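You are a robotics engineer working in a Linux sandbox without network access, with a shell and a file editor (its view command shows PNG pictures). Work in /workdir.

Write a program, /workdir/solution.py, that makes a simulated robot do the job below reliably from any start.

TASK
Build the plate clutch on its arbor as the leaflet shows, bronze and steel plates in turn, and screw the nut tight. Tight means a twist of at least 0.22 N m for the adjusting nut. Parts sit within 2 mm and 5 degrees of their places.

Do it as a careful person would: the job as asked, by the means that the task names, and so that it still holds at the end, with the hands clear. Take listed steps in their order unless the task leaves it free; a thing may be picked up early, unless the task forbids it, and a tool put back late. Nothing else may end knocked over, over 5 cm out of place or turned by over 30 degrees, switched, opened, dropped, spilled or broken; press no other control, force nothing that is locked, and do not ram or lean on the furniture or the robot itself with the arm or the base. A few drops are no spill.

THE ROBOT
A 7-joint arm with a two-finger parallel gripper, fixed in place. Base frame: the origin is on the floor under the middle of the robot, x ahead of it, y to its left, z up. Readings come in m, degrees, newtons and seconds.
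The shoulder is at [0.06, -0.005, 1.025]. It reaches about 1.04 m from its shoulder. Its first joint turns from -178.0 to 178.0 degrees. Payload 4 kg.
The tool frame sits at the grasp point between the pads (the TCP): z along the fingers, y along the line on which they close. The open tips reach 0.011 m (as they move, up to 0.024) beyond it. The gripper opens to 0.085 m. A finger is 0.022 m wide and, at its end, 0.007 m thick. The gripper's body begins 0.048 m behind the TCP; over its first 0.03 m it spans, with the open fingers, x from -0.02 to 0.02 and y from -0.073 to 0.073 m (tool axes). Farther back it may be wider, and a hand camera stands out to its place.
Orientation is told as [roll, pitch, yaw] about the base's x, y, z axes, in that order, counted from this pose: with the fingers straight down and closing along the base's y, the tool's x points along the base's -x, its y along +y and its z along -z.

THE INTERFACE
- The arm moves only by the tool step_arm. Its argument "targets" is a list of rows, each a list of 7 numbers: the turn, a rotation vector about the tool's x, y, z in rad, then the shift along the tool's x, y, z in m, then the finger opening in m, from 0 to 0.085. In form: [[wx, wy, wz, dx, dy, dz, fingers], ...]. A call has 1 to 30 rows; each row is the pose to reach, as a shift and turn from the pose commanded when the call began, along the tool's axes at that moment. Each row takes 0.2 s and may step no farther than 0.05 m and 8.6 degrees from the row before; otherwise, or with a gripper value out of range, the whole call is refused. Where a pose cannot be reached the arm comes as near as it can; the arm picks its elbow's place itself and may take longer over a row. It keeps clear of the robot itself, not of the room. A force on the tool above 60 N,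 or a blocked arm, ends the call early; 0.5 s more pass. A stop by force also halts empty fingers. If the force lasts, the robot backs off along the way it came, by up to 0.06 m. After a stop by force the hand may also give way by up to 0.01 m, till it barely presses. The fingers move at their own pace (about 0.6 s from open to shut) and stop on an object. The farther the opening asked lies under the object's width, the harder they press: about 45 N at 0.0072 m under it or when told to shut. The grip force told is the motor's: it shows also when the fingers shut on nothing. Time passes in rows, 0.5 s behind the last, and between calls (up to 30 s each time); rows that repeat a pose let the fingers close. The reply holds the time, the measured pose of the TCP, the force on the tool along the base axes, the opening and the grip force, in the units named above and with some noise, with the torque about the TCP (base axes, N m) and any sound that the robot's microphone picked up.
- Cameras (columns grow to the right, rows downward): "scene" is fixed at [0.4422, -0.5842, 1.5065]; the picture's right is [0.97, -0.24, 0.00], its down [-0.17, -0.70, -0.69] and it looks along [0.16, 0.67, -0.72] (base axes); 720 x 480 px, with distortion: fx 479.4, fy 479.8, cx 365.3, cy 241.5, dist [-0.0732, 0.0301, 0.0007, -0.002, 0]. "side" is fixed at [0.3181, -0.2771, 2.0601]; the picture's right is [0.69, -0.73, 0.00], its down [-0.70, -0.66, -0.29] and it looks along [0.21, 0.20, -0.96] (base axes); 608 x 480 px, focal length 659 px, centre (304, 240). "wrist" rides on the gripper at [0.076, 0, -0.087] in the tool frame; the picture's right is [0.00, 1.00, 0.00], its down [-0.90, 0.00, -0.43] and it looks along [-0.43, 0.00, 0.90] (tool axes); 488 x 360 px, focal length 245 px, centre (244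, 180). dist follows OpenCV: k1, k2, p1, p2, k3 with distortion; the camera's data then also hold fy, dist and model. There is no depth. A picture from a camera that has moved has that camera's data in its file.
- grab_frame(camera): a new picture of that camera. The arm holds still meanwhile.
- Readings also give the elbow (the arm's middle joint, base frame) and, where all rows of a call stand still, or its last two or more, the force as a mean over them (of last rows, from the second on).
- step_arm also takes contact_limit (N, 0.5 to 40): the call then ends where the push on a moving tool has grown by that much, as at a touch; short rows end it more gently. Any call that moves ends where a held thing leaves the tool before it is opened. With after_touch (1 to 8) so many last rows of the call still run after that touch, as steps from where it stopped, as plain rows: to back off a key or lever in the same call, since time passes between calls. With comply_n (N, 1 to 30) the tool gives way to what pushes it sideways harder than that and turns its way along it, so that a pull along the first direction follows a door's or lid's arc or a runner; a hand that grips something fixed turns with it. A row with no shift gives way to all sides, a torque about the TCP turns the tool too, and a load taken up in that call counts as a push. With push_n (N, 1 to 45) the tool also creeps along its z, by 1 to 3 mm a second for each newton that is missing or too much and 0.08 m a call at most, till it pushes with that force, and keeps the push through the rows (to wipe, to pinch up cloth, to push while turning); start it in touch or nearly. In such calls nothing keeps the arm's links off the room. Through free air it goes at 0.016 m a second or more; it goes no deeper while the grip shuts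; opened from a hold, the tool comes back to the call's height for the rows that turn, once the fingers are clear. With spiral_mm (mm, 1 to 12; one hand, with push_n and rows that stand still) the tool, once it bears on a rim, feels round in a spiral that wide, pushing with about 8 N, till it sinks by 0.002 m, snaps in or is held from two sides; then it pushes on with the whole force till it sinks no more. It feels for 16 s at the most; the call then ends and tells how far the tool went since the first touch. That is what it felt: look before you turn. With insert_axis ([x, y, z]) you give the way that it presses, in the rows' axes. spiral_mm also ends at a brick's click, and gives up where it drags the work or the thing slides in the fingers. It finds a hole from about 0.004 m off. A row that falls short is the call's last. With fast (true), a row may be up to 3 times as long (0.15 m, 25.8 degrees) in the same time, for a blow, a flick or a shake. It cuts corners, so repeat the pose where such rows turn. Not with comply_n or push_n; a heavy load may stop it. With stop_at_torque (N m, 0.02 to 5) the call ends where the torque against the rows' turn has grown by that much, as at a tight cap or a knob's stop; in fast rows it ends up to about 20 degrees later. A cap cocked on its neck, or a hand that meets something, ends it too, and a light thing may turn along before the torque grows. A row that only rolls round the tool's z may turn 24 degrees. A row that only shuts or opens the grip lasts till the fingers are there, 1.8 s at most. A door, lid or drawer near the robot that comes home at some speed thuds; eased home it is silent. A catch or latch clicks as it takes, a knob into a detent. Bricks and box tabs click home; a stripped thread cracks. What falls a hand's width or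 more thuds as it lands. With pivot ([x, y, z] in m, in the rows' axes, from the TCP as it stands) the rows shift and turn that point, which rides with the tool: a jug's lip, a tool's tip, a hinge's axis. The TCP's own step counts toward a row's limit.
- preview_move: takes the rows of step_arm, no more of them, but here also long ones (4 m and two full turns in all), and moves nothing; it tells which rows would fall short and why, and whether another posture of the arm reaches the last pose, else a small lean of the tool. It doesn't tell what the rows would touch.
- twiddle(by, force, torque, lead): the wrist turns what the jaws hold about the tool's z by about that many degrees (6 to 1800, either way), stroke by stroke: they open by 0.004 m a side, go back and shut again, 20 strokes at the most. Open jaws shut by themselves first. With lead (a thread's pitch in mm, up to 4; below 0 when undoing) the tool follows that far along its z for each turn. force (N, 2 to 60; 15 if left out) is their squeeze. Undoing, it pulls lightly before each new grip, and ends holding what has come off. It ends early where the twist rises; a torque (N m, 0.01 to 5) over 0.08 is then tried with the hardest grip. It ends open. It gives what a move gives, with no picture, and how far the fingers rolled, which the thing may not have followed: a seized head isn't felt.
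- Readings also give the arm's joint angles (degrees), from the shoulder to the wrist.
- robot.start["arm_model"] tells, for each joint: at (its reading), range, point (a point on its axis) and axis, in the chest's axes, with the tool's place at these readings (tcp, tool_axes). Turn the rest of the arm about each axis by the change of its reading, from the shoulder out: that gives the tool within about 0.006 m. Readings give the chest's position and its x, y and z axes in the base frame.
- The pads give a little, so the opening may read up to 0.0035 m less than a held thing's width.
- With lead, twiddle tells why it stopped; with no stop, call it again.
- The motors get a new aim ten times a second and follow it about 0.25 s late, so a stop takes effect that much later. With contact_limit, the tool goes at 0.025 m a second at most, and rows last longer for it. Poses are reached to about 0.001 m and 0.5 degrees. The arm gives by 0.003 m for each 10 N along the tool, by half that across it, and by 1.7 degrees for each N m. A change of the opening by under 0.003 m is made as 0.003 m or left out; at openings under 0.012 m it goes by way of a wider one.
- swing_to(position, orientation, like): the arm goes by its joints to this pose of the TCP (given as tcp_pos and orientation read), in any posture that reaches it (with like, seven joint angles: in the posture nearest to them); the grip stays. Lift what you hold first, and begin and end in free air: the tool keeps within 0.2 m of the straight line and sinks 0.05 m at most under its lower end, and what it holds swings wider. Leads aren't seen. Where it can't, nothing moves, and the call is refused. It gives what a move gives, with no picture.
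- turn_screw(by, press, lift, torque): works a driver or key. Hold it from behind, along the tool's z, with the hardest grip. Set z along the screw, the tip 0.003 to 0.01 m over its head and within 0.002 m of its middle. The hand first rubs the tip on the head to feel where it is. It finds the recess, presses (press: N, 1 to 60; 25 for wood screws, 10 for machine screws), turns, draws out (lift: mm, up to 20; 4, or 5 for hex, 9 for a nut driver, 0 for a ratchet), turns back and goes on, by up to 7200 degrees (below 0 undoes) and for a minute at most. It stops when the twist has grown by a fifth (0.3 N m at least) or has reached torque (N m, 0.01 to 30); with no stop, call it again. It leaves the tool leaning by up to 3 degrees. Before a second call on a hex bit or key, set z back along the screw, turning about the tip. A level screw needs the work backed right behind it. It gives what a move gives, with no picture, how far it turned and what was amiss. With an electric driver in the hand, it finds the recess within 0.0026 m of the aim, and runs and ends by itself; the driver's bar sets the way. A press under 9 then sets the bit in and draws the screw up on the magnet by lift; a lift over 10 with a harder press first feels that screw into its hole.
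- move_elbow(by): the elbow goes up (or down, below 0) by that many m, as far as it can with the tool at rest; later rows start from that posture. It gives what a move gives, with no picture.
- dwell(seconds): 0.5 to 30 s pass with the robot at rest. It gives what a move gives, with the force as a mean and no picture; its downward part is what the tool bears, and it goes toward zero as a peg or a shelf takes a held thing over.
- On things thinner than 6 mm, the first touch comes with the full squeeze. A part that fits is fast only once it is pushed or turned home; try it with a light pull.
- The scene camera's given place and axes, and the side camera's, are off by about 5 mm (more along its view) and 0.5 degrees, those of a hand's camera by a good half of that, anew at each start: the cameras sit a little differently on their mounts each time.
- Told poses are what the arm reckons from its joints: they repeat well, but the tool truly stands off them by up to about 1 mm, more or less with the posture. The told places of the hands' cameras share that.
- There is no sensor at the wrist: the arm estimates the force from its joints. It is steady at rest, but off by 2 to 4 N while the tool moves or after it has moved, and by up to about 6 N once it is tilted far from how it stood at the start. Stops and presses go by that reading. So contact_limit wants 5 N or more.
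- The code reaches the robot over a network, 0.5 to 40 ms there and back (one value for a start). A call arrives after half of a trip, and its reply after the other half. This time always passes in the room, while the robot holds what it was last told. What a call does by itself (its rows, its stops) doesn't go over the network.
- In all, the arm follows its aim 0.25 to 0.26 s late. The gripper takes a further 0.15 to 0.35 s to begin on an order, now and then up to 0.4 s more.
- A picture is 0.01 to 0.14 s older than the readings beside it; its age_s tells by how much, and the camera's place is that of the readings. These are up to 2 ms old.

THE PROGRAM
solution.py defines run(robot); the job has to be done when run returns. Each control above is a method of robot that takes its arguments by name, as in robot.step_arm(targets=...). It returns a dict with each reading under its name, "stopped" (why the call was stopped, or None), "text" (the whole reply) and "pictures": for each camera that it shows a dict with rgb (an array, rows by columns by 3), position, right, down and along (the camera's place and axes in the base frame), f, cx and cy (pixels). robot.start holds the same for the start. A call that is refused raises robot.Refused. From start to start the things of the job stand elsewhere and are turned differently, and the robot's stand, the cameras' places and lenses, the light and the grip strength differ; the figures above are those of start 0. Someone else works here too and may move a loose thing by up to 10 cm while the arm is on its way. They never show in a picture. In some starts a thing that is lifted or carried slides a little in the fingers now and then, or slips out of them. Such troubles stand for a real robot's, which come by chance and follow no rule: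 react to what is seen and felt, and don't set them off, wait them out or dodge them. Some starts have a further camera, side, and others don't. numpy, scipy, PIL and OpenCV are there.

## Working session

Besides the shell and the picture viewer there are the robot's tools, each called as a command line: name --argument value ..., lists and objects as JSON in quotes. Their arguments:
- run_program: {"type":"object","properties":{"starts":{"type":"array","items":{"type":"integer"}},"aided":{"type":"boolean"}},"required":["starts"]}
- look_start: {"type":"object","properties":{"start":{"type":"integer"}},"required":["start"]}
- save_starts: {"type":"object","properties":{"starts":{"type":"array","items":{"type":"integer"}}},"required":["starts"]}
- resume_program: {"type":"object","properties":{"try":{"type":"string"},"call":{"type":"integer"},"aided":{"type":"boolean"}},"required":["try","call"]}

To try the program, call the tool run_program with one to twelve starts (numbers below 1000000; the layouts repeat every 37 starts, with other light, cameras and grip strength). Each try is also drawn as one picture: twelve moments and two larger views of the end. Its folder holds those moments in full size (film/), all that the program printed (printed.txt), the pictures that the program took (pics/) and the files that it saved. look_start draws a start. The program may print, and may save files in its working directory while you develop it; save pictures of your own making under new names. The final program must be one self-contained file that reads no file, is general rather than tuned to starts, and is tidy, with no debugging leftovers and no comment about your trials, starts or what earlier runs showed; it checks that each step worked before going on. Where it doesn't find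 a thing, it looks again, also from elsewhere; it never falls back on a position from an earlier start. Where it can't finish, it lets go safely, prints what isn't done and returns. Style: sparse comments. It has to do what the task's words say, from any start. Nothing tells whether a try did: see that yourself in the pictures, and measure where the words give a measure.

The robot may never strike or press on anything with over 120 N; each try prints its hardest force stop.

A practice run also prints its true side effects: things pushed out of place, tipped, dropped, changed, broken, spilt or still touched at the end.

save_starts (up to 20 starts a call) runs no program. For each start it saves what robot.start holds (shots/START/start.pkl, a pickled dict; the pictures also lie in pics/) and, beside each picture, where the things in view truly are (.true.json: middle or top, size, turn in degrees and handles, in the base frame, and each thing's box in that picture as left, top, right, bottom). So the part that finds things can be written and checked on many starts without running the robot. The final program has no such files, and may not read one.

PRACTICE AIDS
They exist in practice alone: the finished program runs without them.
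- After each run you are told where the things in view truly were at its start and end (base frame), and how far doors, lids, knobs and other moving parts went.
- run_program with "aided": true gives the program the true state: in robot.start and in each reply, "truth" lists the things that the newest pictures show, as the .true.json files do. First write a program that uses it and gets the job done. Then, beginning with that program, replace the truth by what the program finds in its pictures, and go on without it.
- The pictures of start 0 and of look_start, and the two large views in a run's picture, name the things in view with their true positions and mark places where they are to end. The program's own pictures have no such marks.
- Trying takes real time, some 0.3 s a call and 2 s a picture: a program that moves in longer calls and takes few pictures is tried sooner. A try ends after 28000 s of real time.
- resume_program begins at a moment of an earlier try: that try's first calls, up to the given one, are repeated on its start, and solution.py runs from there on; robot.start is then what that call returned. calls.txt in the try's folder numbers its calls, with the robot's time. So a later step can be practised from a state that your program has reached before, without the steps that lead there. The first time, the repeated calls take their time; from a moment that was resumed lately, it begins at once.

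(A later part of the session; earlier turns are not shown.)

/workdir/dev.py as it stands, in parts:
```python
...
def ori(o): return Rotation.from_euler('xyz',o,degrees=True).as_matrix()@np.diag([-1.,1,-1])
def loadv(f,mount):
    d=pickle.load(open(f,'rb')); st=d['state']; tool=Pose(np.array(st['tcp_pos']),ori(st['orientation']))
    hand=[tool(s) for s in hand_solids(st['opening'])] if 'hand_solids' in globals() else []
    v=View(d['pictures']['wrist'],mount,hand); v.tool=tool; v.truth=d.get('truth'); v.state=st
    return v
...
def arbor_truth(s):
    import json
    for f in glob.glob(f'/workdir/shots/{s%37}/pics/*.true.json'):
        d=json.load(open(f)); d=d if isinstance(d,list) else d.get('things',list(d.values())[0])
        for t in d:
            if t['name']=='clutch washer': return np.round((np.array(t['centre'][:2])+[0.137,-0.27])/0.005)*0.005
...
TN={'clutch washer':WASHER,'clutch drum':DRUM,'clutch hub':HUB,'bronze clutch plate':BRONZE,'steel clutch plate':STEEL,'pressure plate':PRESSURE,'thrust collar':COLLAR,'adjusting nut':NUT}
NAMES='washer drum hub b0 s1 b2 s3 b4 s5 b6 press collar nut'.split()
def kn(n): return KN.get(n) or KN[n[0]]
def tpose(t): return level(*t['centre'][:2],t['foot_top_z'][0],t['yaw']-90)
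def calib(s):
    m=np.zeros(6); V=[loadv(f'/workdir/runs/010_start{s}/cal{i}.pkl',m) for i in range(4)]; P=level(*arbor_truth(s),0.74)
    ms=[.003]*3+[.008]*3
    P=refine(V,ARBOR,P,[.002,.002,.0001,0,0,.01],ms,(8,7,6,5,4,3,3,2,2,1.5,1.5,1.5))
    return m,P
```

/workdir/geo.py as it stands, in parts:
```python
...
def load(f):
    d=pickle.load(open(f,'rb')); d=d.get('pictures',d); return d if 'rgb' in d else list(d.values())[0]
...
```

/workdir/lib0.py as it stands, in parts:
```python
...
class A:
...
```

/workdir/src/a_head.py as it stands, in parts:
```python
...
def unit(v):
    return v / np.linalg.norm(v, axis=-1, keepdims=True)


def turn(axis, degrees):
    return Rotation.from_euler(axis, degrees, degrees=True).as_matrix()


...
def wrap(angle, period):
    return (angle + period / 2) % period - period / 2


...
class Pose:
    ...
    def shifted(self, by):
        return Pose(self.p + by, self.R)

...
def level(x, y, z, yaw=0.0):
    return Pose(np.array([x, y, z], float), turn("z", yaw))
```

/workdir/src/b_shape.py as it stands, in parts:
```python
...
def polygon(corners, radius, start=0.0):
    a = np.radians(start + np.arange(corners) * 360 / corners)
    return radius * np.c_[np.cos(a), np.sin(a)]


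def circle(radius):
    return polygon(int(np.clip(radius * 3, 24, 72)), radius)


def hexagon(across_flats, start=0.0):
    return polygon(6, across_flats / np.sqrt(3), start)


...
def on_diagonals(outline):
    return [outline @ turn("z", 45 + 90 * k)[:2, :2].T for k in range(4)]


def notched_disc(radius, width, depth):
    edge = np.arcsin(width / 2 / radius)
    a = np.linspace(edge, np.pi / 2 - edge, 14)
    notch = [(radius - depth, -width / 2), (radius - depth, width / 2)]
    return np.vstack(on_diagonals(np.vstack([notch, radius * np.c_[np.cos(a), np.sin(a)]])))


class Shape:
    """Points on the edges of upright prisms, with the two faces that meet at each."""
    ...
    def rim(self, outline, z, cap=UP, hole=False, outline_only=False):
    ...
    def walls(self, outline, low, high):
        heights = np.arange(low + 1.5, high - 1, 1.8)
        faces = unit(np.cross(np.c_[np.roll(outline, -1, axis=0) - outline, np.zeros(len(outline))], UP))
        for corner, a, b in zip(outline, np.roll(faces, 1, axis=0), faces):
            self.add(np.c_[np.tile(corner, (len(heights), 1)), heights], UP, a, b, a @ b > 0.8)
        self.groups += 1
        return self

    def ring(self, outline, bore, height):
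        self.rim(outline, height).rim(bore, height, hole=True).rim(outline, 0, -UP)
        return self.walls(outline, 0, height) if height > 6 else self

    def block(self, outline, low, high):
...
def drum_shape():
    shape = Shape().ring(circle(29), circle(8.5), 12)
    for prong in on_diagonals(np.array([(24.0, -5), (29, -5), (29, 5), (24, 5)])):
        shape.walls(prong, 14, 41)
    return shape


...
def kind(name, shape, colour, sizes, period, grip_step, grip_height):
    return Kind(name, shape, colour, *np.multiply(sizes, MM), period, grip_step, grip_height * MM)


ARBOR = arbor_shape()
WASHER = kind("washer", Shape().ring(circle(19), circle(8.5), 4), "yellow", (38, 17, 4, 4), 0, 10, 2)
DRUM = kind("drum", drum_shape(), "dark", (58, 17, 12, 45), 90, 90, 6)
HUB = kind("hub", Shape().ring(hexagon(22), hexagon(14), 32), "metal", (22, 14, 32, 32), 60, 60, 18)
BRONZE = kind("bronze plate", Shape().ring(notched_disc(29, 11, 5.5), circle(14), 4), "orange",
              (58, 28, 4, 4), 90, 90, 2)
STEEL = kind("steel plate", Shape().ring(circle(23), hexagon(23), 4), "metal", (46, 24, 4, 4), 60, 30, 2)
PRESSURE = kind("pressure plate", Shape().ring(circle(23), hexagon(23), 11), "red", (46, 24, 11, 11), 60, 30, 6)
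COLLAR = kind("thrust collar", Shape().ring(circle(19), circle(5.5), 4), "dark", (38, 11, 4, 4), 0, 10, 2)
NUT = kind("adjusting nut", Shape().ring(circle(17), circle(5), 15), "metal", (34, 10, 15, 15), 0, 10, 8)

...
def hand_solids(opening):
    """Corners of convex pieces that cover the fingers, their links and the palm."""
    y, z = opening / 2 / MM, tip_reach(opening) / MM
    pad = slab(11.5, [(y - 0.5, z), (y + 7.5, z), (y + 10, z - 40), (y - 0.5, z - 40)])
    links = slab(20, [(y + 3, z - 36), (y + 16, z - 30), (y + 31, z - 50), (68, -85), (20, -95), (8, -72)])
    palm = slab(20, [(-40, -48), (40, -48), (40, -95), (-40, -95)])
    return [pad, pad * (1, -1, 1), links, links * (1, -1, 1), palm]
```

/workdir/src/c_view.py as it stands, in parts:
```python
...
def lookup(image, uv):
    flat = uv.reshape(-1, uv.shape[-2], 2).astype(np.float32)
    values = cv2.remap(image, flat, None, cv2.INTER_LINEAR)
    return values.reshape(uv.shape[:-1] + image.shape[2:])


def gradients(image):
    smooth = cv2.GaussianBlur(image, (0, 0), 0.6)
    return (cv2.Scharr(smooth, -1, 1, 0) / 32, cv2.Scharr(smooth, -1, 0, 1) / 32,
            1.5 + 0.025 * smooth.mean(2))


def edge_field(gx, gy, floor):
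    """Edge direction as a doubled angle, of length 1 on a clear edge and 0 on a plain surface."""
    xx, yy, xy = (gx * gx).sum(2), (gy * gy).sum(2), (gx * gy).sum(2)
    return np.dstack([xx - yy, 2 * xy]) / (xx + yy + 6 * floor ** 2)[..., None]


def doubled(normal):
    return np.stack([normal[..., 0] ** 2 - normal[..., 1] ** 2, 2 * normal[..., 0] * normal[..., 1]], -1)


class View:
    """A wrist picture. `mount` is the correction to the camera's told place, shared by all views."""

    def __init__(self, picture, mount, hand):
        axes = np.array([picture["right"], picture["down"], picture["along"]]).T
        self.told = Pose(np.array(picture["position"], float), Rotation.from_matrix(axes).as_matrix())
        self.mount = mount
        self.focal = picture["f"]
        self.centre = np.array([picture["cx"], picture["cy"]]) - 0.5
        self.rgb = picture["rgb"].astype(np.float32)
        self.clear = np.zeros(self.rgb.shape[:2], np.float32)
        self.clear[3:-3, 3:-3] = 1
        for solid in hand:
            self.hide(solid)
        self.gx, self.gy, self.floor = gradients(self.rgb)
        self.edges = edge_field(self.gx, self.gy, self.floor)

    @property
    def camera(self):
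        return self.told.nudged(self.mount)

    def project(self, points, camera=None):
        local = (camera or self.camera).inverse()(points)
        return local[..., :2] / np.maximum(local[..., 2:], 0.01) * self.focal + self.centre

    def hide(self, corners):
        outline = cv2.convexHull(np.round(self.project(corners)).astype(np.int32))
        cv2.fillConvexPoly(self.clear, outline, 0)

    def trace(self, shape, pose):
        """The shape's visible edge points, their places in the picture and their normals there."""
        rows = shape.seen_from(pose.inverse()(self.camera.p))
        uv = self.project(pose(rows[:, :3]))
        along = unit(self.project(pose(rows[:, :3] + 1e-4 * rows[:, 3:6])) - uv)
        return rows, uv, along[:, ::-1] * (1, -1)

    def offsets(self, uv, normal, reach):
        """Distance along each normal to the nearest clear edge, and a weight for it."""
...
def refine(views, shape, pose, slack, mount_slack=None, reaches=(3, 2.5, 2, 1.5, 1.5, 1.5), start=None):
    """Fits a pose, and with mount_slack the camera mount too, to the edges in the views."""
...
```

View /workdir/v/a.png

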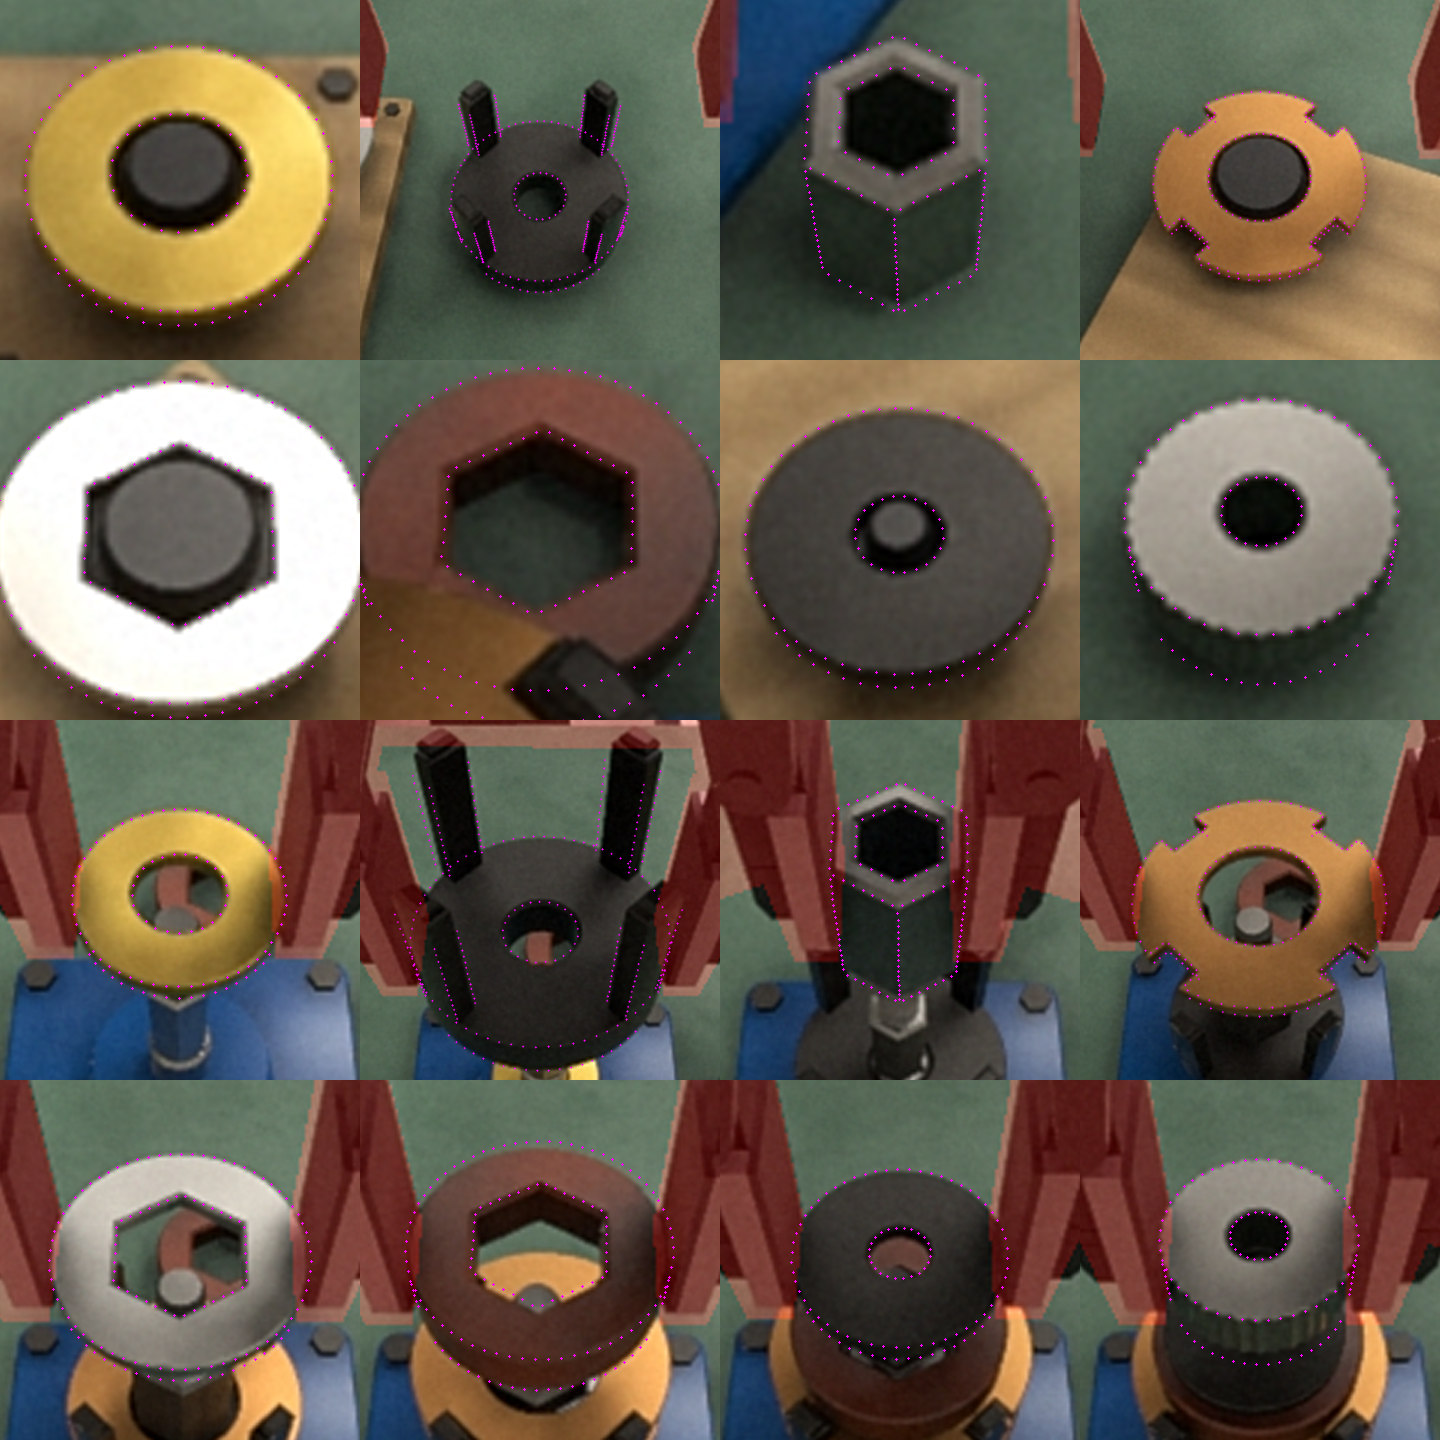

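View /workdir/v/b.png

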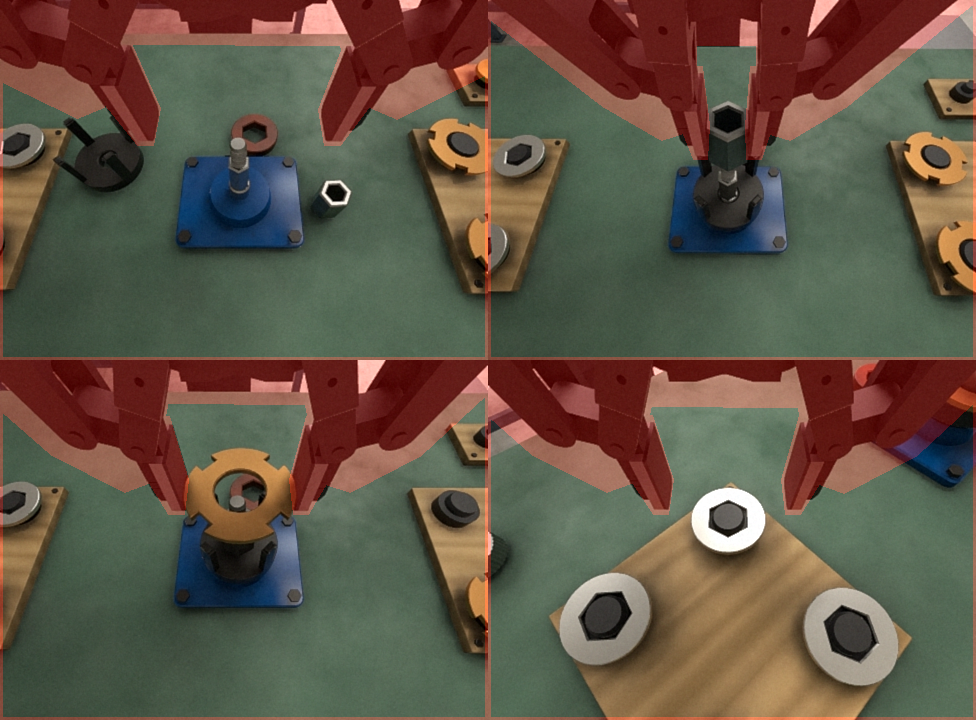

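```bash
cd /workdir; cat > t4.py <<'EOF'
exec(open('dev.py').read())
S=[2,3,5,7,19,23]; CAL={s:calib(s) for s in S}; pickle.dump({s:(CAL[s][0],CAL[s][1].p) for s in S},open('cal.pkl','wb'))
def ringm(fo,fi):
    def mk(d):
        ro,ri,h,rb,zb=d
        return Shape().rim(fo(ro),h).rim(fi(ri),h,hole=True).rim(fo(rb),zb,-UP)
    return mk
c=lambda r:polygon(60,r); ci=lambda r:polygon(30,r)
def drum(d):
    ro,ri,h,rb,zb,p0,p1,pw=d; s=Shape().rim(c(ro),h).rim(ci(ri),h,hole=True).rim(c(rb),zb,-UP)
    for pr in on_diagonals(np.array([(p0, -pw), (p1, -pw), (p1, pw), (p0, pw)])): s.walls(pr,14,41)
    return s
def bronze(d):
    ro,ri,h,rb,zb,w,r0=d
    return Shape().rim(notched_disc(ro,w,ro-r0),h).rim(ci(ri),h,hole=True).rim(notched_disc(rb,w,rb-r0),zb,-UP)
J={'washer':(ringm(c,ci),[19,8.5,4,19,0],.759),'drum':(drum,[29,8.5,12,29,0,24,29,5],.74),'hub':(ringm(hexagon,hexagon),[22,14,32,22,0],.74),'b0':(bronze,[29,14,4,29,0,11,23.5],.759),'s1':(ringm(c,hexagon),[23,23,4,23,0],.759),'press':(ringm(c,hexagon),[22.5,23.5,11,23,0],.74),'collar':(ringm(c,ci),[19,5.5,4,19,0],.759),'nut':(ringm(c,ci),[17,5,15,17,2],.74)}
for n,(mk,d,z0) in J.items():
    d=np.array(d,float); k=kn(n); D=[]
    for s in S:
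      for nn in [x for x in NAMES if kn(x) is k][:2]:
        for tag in('over','hover'):
            v=loadv(f'runs/010_start{s}/{nn}_{tag}.pkl',CAL[s][0].copy())
            t=min([t for t in v.truth if TN.get(t['name']) is k],key=lambda t:np.linalg.norm(t['centre']-v.tool.p)); T=tpose(t)
            if tag=='over': T.p[2]=z0
            D.append([v,T,tag,T,s])
    for it in range(6):
        sh=mk(d); shs=[mk(d+1e-4*e) for e in np.eye(len(d))]; N=len(d)+3*len(D); A=[np.diag(np.r_[np.full(len(d),1/.7),np.tile([500,500,2500],len(D))])];B=[np.zeros(N)]
        for i,e in enumerate(D):
            v=e[0]; P=e[1]=refine([v],sh,Pose(np.r_[e[1].p[:2],e[3].p[2]],e[1].R),[.002,.002,.0003,0,0,.05 if k.period else 0],reaches=(4,3,2,1.5) if it==0 else (2,1.5))
            rows,uv,nr=v.trace(sh,P); idx=[np.flatnonzero((sh.rows==r).all(1))[0] for r in rows]
            dist,w=v.offsets(uv,nr,2); w=np.sqrt(w/(1+(dist/.7)**2))/.8; Jm=np.zeros((len(uv),N))
            for j,q in enumerate(shs):
                if len(q.rows)==len(sh.rows): Jm[:,j]=((v.project(P(q.rows[idx,:3]))-uv)*nr).sum(1)/1e-4
            for j in range(3): Jm[:,len(d)+3*i+j]=((v.project(P(rows[:,:3])+1e-5*np.eye(3)[j])-uv)*nr).sum(1)/1e-5*(j<2)
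            A.append(Jm*w[:,None]);B.append(dist*w)
        d=d+np.linalg.lstsq(np.vstack(A),np.concatenate(B),rcond=None)[0][:len(d)]
    E=np.array([(e[1].p-e[3].p-np.r_[CAL[e[4]][1].p[:2]-arbor_truth(e[4]),0])*1000 for e in D]); hv=np.array([e[2]=='hover' for e in D])
    print(n,d,'over',E[~hv].mean(0),E[~hv].std(0),'hover',E[hv].mean(0),E[hv].std(0))
EOF
python t4.py
```

```text
washer [18.51  8.61  6.37 17.78  3.94] over [ 0.97  0.02 -0.19] [0.2  0.29 0.08] hover [ 1.32 -0.26 -0.  ] [0.24 0.2  0.29]
drum [28.94  9.16 11.88 29.    0.39 24.13 28.68  4.41] over [-0.25 -0.06 -0.02] [0.26 0.19 0.17] hover [-0.53  0.04 -0.06] [0.3  0.35 0.33]
hub [21.66 13.57 31.37 21.39  1.28] over [ 0.36  0.2  -0.02] [0.25 0.32 0.06] hover [ 0.32  0.03 -0.01] [0.32 0.22 0.03]
b0 [28.25 13.62  7.01 28.22  6.54 10.38 22.75] over [ 1.44  0.32 -0.18] [0.26 0.32 0.09] hover [ 1.38 -0.03 -0.14] [0.35 0.36 0.28]
s1 [22.4  23.13  5.95 21.81  3.7 ] over [ 0.6   0.15 -0.12] [0.32 0.84 0.11] hover [ 1.17 -0.01 -0.12] [0.37 0.28 0.18]
press [22.29 24.21 11.13 22.53  0.21] over [-0.36  0.25  0.01] [0.19 0.39 0.16] hover [-0.51  0.16 -0.03] [0.2  0.29 0.23]
collar [18.78  5.88  4.2  18.84 -0.  ] over [-0.25 -0.06 -0.  ] [0.27 0.32 0.12] hover [-0.12  0.25 -0.03] [0.21 0.23 0.13]
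nut [16.66  5.51 15.5  16.61  4.45] over [-0.1   0.1  -0.07] [0.33 0.29 0.04] hover [-0.17  0.06  0.08] [0.43 0.22 0.06]
```

```bash
cd /workdir; sed -i 's|A=\[np.diag(np.r_\[np.full(len(d),1/.7),|A=[np.diag(np.r_[np.where(np.isin(np.arange(len(d)),[2] if n in("nut","hub") else [2,4]),1000,1/.7),|' t4.py; python t4.py
```

```text
washer [18.92  8.78  4.   18.   -0.  ] over [-0.64  0.01 -0.31] [0.22 0.3  0.07] hover [-0.03 -0.19  0.28] [0.53 0.1  0.15]
drum [28.91  9.15 12.   28.82  0.   24.1  28.66  4.41] over [-0.18 -0.05 -0.  ] [0.26 0.18 0.17] hover [-0.47  0.04 -0.08] [0.3  0.35 0.33]
hub [21.52 13.51 32.   21.16  1.98] over [ 0.67  0.15 -0.01] [0.24 0.41 0.06] hover [ 0.82  0.04 -0.03] [0.32 0.22 0.02]
b0 [29.   13.98  4.   28.22  0.   10.77 23.28] over [-0.44 -0.02 -0.38] [0.24 0.22 0.11] hover [-0.38 -0.02  0.3 ] [0.34 0.34 0.28]
s1 [22.78 23.5   4.   21.91 -0.  ] over [-0.35  0.09 -0.21] [0.36 0.39 0.12] hover [-0.08  0.04  0.16] [0.46 0.28 0.16]
press [22.32 24.22 11.   22.53 -0.  ] over [-0.41  0.23  0.01] [0.19 0.4  0.16] hover [-0.57  0.17 -0.02] [0.2  0.29 0.23]
collar [18.82  5.89  4.   18.94 -0.  ] over [-0.35 -0.01 -0.01] [0.27 0.32 0.12] hover [-0.24  0.24 -0.02] [0.22 0.23 0.13]
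nut [16.74  5.54 15.   16.71  3.96] over [-0.3   0.1  -0.08] [0.34 0.31 0.04] hover [-0.42  0.06  0.09] [0.43 0.23 0.06]
```

```bash
cd /workdir; python - <<'EOF'
s=open('src/b_shape.py').read()
s=s.replace("""    def ring(self, outline, bore, height):
        self.rim(outline, height).rim(bore, height, hole=True).rim(outline, 0, -UP)
        return self.walls(outline, 0, height) if height > 6 else self
""","""    def ring(self, outline, bore, height, foot=None):
        self.rim(outline, height).rim(bore, height, hole=True)
        return self if foot is None else self.rim(outline, foot, -UP).walls(outline, foot, height)
""")
s=s.replace("Shape().ring(circle(29), circle(8.5), 12)","Shape().ring(circle(28.9), circle(9.1), 12, 0)").replace("[(24.0, -5), (29, -5), (29, 5), (24, 5)]","[(24.1, -4.4), (28.7, -4.4), (28.7, 4.4), (24.1, 4.4)]")
s=s.replace("ring(circle(19), circle(8.5), 4)","ring(circle(18.9), circle(8.7), 4)").replace("ring(hexagon(22), hexagon(14), 32)","ring(hexagon(21.6), hexagon(13.6), 31, 1)")
s=s.replace("notched_disc(29, 11, 5.5)","notched_disc(29, 10.8, 5.7)").replace("ring(circle(23), hexagon(23), 4)","ring(circle(22.8), hexagon(23.5), 4)").replace("ring(circle(23), hexagon(23), 11)","ring(circle(22.4), hexagon(24.2), 11, 0)")
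s=s.replace("ring(circle(19), circle(5.5), 4)","ring(circle(18.9), circle(5.9), 4, 0)").replace("ring(circle(17), circle(5), 15)","ring(circle(16.7), circle(5.5), 15, 4)")
s=s.replace("(22, 14, 32, 32)","(22, 14, 31, 32)").replace("(34, 10, 15, 15)","(34, 11, 15, 15)").replace("(y + 16, z - 30), (y + 31, z - 50), (68, -85)","(y + 13, z - 33), (y + 28, z - 54), (62, -90)")
open('src/b_shape.py','w').write(s)
EOF
cat >> dev.py <<'EOF'
def cals(): return pickle.load(open('/workdir/cal.pkl','rb'))
EOF
cat > t5.py <<'EOF'
exec(open('dev.py').read())
import json
C=cals(); D={}
def add(name,c,g): D.setdefault(name,[]).append([*(c/c.sum()),c.mean(),c.mean()/g.mean(),*np.log(c[[0,2]]/c[1])-np.log(g[[0,2]]/g[1])])
def proc(v,truth):
    rgb=cv2.blur(v.rgb,(3,3)); gm=(rgb[...,1]>1.12*rgb[...,0])&(rgb[...,1]>1.08*rgb[...,2]); g=np.median(rgb[gm],0); add('green',g,g)
    for t in truth:
        k=TN.get(t['name'])
        if k is None: continue
        P=tpose(t); pts=P(np.c_[polygon(12,(k.width+k.bore)/4),np.full(12,k.face)]); uv=v.project(pts)
        if lookup(v.clear,uv).min()<1 or np.linalg.norm(P.p-v.camera.p)>0.5 or P.p[2]>0.77: continue
        add(k.name,np.median(lookup(v.rgb,uv),0)+1,g)
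for s in C:
    for f in glob.glob(f'runs/010_start{s}/*.pkl'):
        if 'hover' in f: continue
        v=loadv(f,C[s][0].copy()); proc(v,v.truth)
for s in range(37):
    d=pickle.load(open(f'shots/{s}/start.pkl','rb')); tool=Pose(np.array(d['tcp_pos']),ori(d['orientation']))
    v=View(d['pictures']['wrist'],np.zeros(6),[tool(q) for q in hand_solids(.085)])
    try: proc(v,[])
    except Exception as e: pass
for n,a in D.items():
    a=np.array(a); a=a[np.isfinite(a).all(1)]; print(n,len(a)); print(np.percentile(a,[1,10,50,90,99],axis=0).T.round(2).tolist())
EOF
python t5.py 2>&1 | grep -v Warn
```

```text
green 181
[[0.28, 0.29, 0.3, 0.31, 0.32], [0.37, 0.38, 0.38, 0.39, 0.39], [0.3, 0.31, 0.31, 0.32, 0.33], [62.38, 68.59, 87.67, 113.33, 120.61], [1.0, 1.0, 1.0, 1.0, 1.0], [0.0, 0.0, 0.0, 0.0, 0.0], [0.0, 0.0, 0.0, 0.0, 0.0]]
hub 33
[[0.34, 0.34, 0.35, 0.35, 0.36], [0.33, 0.33, 0.34, 0.34, 0.34], [0.3, 0.31, 0.31, 0.32, 0.32], [68.27, 86.37, 124.05, 202.97, 228.92], [0.91, 0.97, 1.38, 2.27, 2.41], [0.22, 0.24, 0.26, 0.29, 0.3], [0.08, 0.09, 0.12, 0.14, 0.17]]
steel plate 98
[[0.33, 0.33, 0.35, 0.36, 0.36], [0.33, 0.33, 0.34, 0.34, 0.34], [0.3, 0.31, 0.31, 0.33, 0.33], [71.34, 101.35, 144.67, 252.29, 255.96], [1.08, 1.17, 1.51, 2.6, 3.51], [0.2, 0.22, 0.26, 0.28, 0.31], [0.08, 0.09, 0.12, 0.18, 0.22]]
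pressure plate 37
[[0.41, 0.42, 0.45, 0.53, 0.54], [0.27, 0.27, 0.29, 0.31, 0.31], [0.19, 0.2, 0.25, 0.28, 0.28], [46.66, 62.63, 89.69, 128.37, 143.53], [0.7, 0.74, 1.05, 1.36, 1.47], [0.49, 0.54, 0.68, 0.9, 0.93], [-0.19, -0.14, 0.02, 0.08, 0.11]]
thrust collar 25
[[0.34, 0.35, 0.36, 0.37, 0.37], [0.33, 0.33, 0.34, 0.34, 0.35], [0.29, 0.29, 0.31, 0.32, 0.32], [27.61, 33.36, 51.87, 79.7, 101.59], [0.36, 0.39, 0.66, 0.88, 1.0], [0.23, 0.26, 0.28, 0.31, 0.32], [0.03, 0.05, 0.11, 0.13, 0.13]]
drum 43
[[0.34, 0.35, 0.35, 0.37, 0.53], [0.3, 0.33, 0.34, 0.34, 0.35], [0.17, 0.3, 0.31, 0.32, 0.32], [17.5, 27.66, 47.45, 82.64, 101.53], [0.28, 0.35, 0.54, 0.78, 0.98], [0.25, 0.26, 0.28, 0.32, 0.81], [-0.35, 0.05, 0.11, 0.14, 0.15]]
adjusting nut 35
[[0.34, 0.34, 0.35, 0.36, 0.36], [0.33, 0.33, 0.34, 0.34, 0.34], [0.3, 0.3, 0.31, 0.32, 0.32], [62.12, 74.24, 126.29, 210.64, 237.17], [0.91, 1.0, 1.33, 2.14, 2.66], [0.23, 0.25, 0.27, 0.3, 0.32], [0.09, 0.1, 0.11, 0.14, 0.14]]
bronze plate 102
[[0.37, 0.41, 0.47, 0.48, 0.49], [0.33, 0.33, 0.34, 0.36, 0.37], [0.18, 0.18, 0.19, 0.23, 0.26], [78.11, 110.74, 164.18, 199.94, 229.85], [1.12, 1.36, 1.69, 2.32, 2.56], [0.23, 0.37, 0.55, 0.61, 0.66], [-0.44, -0.41, -0.37, -0.23, -0.15]]
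washer 26
[[0.36, 0.38, 0.44, 0.45, 0.46], [0.34, 0.36, 0.37, 0.39, 0.39], [0.17, 0.17, 0.19, 0.26, 0.28], [20.27, 104.72, 178.52, 219.98, 238.24], [0.27, 1.21, 1.94, 2.44, 2.75], [0.23, 0.23, 0.38, 0.43, 0.55], [-0.61, -0.59, -0.52, -0.15, -0.04]]
```

```bash
cd /workdir; python - <<'EOF'
s=open('src/b_shape.py').read()
s=s.replace('"yellow"','"brass"').replace('"orange"','"brass"')
open('src/b_shape.py','w').write(s)
s=open('src/c_view.py').read()
s=s.replace('''class View:
''','''def colour_masks(rgb):
    smooth = cv2.GaussianBlur(rgb, (0, 0), 0.8) + 3
    red, blue = np.log(smooth[..., 0] / smooth[..., 1]), np.log(smooth[..., 2] / smooth[..., 1])
    light = smooth.mean(2)
    green = (red < -0.1) & (blue < -0.07) & (light > 20)
    table_light = np.median(light[green]) if green.sum() > 500 else 90
    grey = (abs(red - 0.04) < 0.12) & (abs(blue + 0.09) < 0.14)
    masks = dict(green=green, blue=(blue > 0.12) & (red < 0), red=(red > 0.15) & (red + blue > 0),
                 brass=(blue < -0.18) & (red > -0.06) & (red + blue < -0.1) & (light > 0.8 * table_light),
                 metal=grey & (light > 0.7 * table_light), dark=grey & (light < 1.2 * table_light))
    return {name: mask.astype(np.float32) for name, mask in masks.items()}


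class View:
''')
s=s.replace("        self.edges = edge_field(self.gx, self.gy, self.floor)\n","        self.edges = edge_field(self.gx, self.gy, self.floor) * self.clear[..., None]\n        self.colours = colour_masks(self.rgb)\n")
s=s.replace("    def hide(self","""    def on_plane(self, uv, z):
        camera = self.camera
        rays = np.c_[(np.atleast_2d(uv) - self.centre) / self.focal, np.ones(np.size(uv) // 2)] @ camera.R.T
        return camera.p + rays * (z - camera.p[2]) / np.minimum(rays[:, 2:], -0.3)

    def hide(self""")
open('src/c_view.py','w').write(s)
EOF
cat > src/d_find.py <<'EOF'

# ---------------------------------------------------------------- finding parts

@dataclass(eq=False)
class Sighting:
    kind: Kind
    pose: Pose
    score: float


def best_shift(view, shape, poses, span):
    """The pose, slid sideways in the picture by up to span pixels, whose edges fit best."""
    steps = np.arange(-span, span + 0.5)
    shifts = np.stack(np.meshgrid(steps, steps), -1).reshape(-1, 1, 2)
    found = []
    for pose in poses:
        _, uv, normal = view.trace(shape, pose)
        scores = (lookup(view.edges, uv + shifts) * doubled(normal)).sum(2).mean(1)
        found.append((scores.max(), pose, shifts[scores.argmax(), 0]))
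    _, pose, shift = max(found, key=lambda f: f[0])
    middle = pose(shape.rows[:, :3].mean(0))
    return pose.shifted(view.on_plane(view.project(middle) + shift, middle[2])[0] - middle)


def judge(view, part, pose):
    """From 0 to 1: how well edges and colour show this kind of part at the pose."""
    support, shown = view.support(part.shape, pose)
    face = np.c_[polygon(24, (part.width + part.bore) / 4), np.full(24, part.face)]
    uv = view.project(pose(face))
    clear = lookup(view.clear, uv)
    colour = (lookup(view.colours[part.colour], uv) * clear).sum() / max(clear.sum(), 6)
    return support * min(1.0, colour / 0.7) * min(1.0, shown / 0.6)


def settle(view, part, guess, span=3, yaws=None):
    """Fits a part that lies flat near the guess."""
    if yaws is None:
        yaws = np.arange(0, part.period or 1, 5)
    pose = best_shift(view, part.shape, [level(*guess.p, guess.yaw + yaw) for yaw in yaws], span)
    pose = refine([view], part.shape, pose, [2 * MM, 2 * MM, 0, 0, 0, 0.1 * bool(part.period)], reaches=(2, 1.5, 1.5))
    return Sighting(part, pose, judge(view, part, pose))


def face_kernels(part, scale):
    """Filters that answer to the rims and to the colour of a part's top face, seen from straight above."""
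    rows = part.shape.rows[part.shape.rows[:, 13] < 2]
    half = int(part.width * 0.6 * scale) + 2
    rims = np.zeros((2 * half + 1, 2 * half + 1, 2), np.float32)
    weight = 1 / np.bincount(rows[:, 13].astype(int))[rows[:, 13].astype(int)] / 2
    yaws = np.arange(0, 360, 15)
    for yaw in yaws:
        R = turn("z", yaw)[:2, :2]
        column, row = (np.round(rows[:, :2] @ R.T * scale).astype(int) + half).T
        np.add.at(rims, (row, column), -doubled(rows[:, 3:5] @ R.T) * weight[:, None] / len(yaws))
    radius = np.hypot(*np.mgrid[-half:half + 1, -half:half + 1]) / scale
    face = ((radius > part.bore / 2 + MM) & (radius < part.width / 2 - MM)).astype(np.float32)
    return rims, face / face.sum()


def sweep(view, wanted, centre, radius, keep=5):
    """Searches a view, within radius of centre, for (kind, underside height) pairs."""
    eye, plane = view.camera.p, np.mean([z for _, z in wanted]) + 8 * MM
    height, width = view.clear.shape
    footprint = view.on_plane(np.array([(0, 30), (width, 30), (0, height), (width, height)]), plane)[:, :2]
    low = np.maximum.reduce([footprint.min(0), centre[:2] - radius - 0.05, eye[:2] - 0.4])
    high = np.minimum.reduce([footprint.max(0), centre[:2] + radius + 0.05, eye[:2] + 0.4])
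    if (high - low).min() < 0.05:
        return []
    x, y = np.meshgrid(np.arange(low[0], high[0], MM), np.arange(low[1], high[1], MM))
    grid = np.dstack([x, y, np.full_like(x, plane)])
    uv = view.project(grid)
    clear = lookup(view.clear, uv)
    edges = edge_field(*gradients(lookup(view.rgb, uv))) * (clear[..., None] > 0.9)
    found = []
    for part, z in wanted:
        zoom = (eye[2] - plane) / (eye[2] - z - part.face)
        rims, face = face_kernels(part, zoom / MM)
        score = sum(cv2.filter2D(edges[..., k].copy(), -1, rims[..., k].copy()) for k in (0, 1))
        score *= cv2.filter2D(lookup(view.colours[part.colour], uv) * clear, -1, face)
        peaks = np.argwhere((score == cv2.dilate(score, np.ones((13, 13)))) & (score > 0.1))
        for row, column in sorted(peaks, key=lambda peak: -score[tuple(peak)])[:keep]:
            spot = eye[:2] + (grid[row, column, :2] - eye[:2]) / zoom
            if np.linalg.norm(spot - centre[:2]) < radius:
                found.append(settle(view, part, level(*spot, z), 2))
    return found

EOF
cat > t6.py <<'EOF'
exec(open('dev.py').read())
import time
C=cals(); res={}
W=[(k,.759) for k in(WASHER,BRONZE,STEEL,COLLAR)]+[(k,.74) for k in(DRUM,HUB,PRESSURE,NUT)]
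for s in C:
    for f in ['high']+[f'sv{i}' for i in range(6)]+['cal0']:
        v=loadv(f'runs/010_start{s}/{f}.pkl',C[s][0].copy()); t0=time.time(); F=sweep(v,W,C[s][1],.47); dt=time.time()-t0
        T=[(TN[t['name']],tpose(t)) for t in v.truth if t['name'] in TN]
        for q in F:
            e=[(np.linalg.norm(q.pose.p-P.p),P) for k,P in T if k is q.kind]; d,P=min(e,key=lambda a:a[0]) if e else (1,None)
            r=res.setdefault(q.kind.name,[[],[],[],[]])
            if d<0.006: r[0].append((q.score,d*1000,abs(wrap(q.pose.yaw-P.yaw,q.kind.period)) if q.kind.period else 0))
            else: r[1].append((round(q.score,2),s,f,(q.pose.p-C[s][1])[:2].round(2).tolist()))
        for k,P in T:
            if v.support(k.shape,P)[1]>.9 and np.linalg.norm(P.p[:2]-v.camera.p[:2])<.3 and not any(q.kind is k and np.linalg.norm(q.pose.p-P.p)<.006 for q in F): res.setdefault(k.name,[[],[],[],[]])[2].append((s,f))
print(dt)
for n,r in res.items():
    a=np.array(r[0]); print(n,len(a),'score',np.percentile(a[:,0],[0,10,50]),'err',np.percentile(a[:,1],[50,100]),'yaw',np.percentile(a[:,2],[50,90,100]),'missed',r[2]); print('    false',len(r[1]),[(float(a[0]),*a[1:]) for a in sorted(r[1])[::-1][:4]])
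EOF
time python t6.py
```

```text
 ** On entry to DLASCL parameter number  4 had an illegal value
 ** On entry to DLASCL parameter number  4 had an illegal value/workdir/src/c_view.py:90: RuntimeWarning: invalid value encountered in divide
  quality = middle ** 2 / (middle ** 2 + 4 * along[:, 1:-1] ** 2 + 6 * lookup(self.floor, line)[:, 1:-1] ** 2)
Traceback (most recent call last):
  File "/workdir/t6.py", line 7, in <module>
    v=loadv(f'runs/010_start{s}/{f}.pkl',C[s][0].copy()); t0=time.time(); F=sweep(v,W,C[s][1],.47); dt=time.time()-t0
                                                                            ~~~~~^^^^^^^^^^^^^^^^^
  File "/workdir/src/d_find.py", line 84, in sweep
    found.append(settle(view, part, level(*spot, z), 2))
                 ~~~~~~^^^^^^^^^^^^^^^^^^^^^^^^^^^^^^^^
  File "/workdir/src/d_find.py", line 40, in settle
    pose = refine([view], part.shape, pose, [2 * MM, 2 * MM, 0, 0, 0, 0.1 * bool(part.period)], reaches=(2, 1.5, 1.5))
  File "/workdir/src/c_view.py", line 121, in refine
    x[free] += np.linalg.lstsq(np.vstack(system), np.concatenate(wanted), rcond=None)[0]
               ~~~~~~~~~~~~~~~^^^^^^^^^^^^^^^^^^^^^^^^^^^^^^^^^^^^^^^^^^^^^^^^^^^^^^^
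numpy.linalg.LinAlgError: SVD did not converge in Linear Least Squares

real	0m1.425s
user	0m1.037s
sys	0m0.171s
```

```bash
cd /workdir; python - <<'EOF'
s=open('src/c_view.py').read()
s=s.replace("        quality = middle ** 2 / (middle ** 2 + 4 * along[:, 1:-1] ** 2 + 6 * lookup(self.floor, line)[:, 1:-1] ** 2)\n","        quality = (across ** 2 / (across ** 2 + 4 * along ** 2 + 6 * lookup(self.floor, line) ** 2 + 1e-6))[:, 1:-1]\n")
open('src/c_view.py','w').write(s)
s=open('src/a_head.py').read()
s=s.replace("return v / np.linalg.norm(v, axis=-1, keepdims=True)","return v / np.maximum(np.linalg.norm(v, axis=-1, keepdims=True), 1e-12)")
open('src/a_head.py','w').write(s)
EOF
time python t6.py
```

```text
0.5115396976470947
washer 19 score [0.7  0.79 0.89] err [1.3  2.43] yaw [0. 0. 0.] missed []
    false 183 [(0.32, 19, 'high', [-0.05, 0.3]), (0.32, 19, 'high', [-0.05, 0.2]), (0.31, 19, 'sv4', [-0.05, 0.3]), (0.3, 19, 'high', [-0.04, 0.19])]
bronze plate 86 score [0.58 0.66 0.77] err [1.16 2.38] yaw [0.17 0.39 0.64] missed []
    false 74 [(0.35, 5, 'sv4', [-0.13, 0.27]), (0.33, 2, 'sv4', [-0.13, 0.27]), (0.31, 2, 'high', [-0.13, 0.27]), (0.3, 7, 'sv4', [-0.13, 0.27])]
steel plate 88 score [0.55 0.65 0.76] err [1.24 2.84] yaw [0.53 1.66 5.19] missed []
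    false 135 [(0.35, 19, 'sv3', [0.21, 0.06]), (0.32, 7, 'high', [-0.09, 0.07]), (0.3, 7, 'sv4', [0.23, 0.06]), (0.3, 2, 'sv4', [0.24, 0.14])]
thrust collar 12 score [0.55 0.67 0.73] err [1.11 2.09] yaw [0. 0. 0.] missed []
    false 219 [(0.46, 19, 'high', [-0.03, -0.08]), (0.39, 23, 'high', [-0.15, 0.08]), (0.39, 23, 'high', [-0.15, 0.07]), (0.38, 23, 'sv2', [0.22, -0.19])]
drum 30 score [0.51 0.55 0.64] err [1.27 2.33] yaw [ 0.35  1.54 16.77] missed []
    false 120 [(0.28, 19, 'high', [0.05, -0.21]), (0.26, 19, 'cal0', [0.05, -0.21]), (0.26, 7, 'sv1', [-0.26, -0.23]), (0.26, 7, 'sv0', [-0.26, -0.04])]
hub 22 score [0.56 0.58 0.65] err [0.88 1.94] yaw [0.82 1.74 2.05] missed []
    false 218 [(0.42, 23, 'sv2', [0.05, -0.2]), (0.4, 5, 'sv2', [0.05, -0.2]), (0.39, 19, 'sv2', [0.05, -0.2]), (0.39, 2, 'sv2', [0.05, -0.2])]
pressure plate 25 score [0.56 0.63 0.75] err [1.6  2.49] yaw [0.49 1.26 3.57] missed []
    false 7 [(0.41, 3, 'sv1', [-0.1, 0.02]), (0.37, 7, 'sv2', [-0.11, -0.12]), (0.29, 23, 'sv2', [0.23, -0.18]), (0.28, 5, 'high', [0.17, -0.13])]
adjusting nut 22 score [0.68 0.7  0.8 ] err [0.79 1.94] yaw [0. 0. 0.] missed []
    false 218 [(0.44, 5, 'high', [0.17, -0.13]), (0.43, 23, 'sv2', [0.23, -0.19]), (0.42, 7, 'sv3', [0.18, -0.17]), (0.38, 19, 'sv2', [0.19, -0.17])]
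real	0m26.649s
user	0m26.255s
sys	0m0.471s
```

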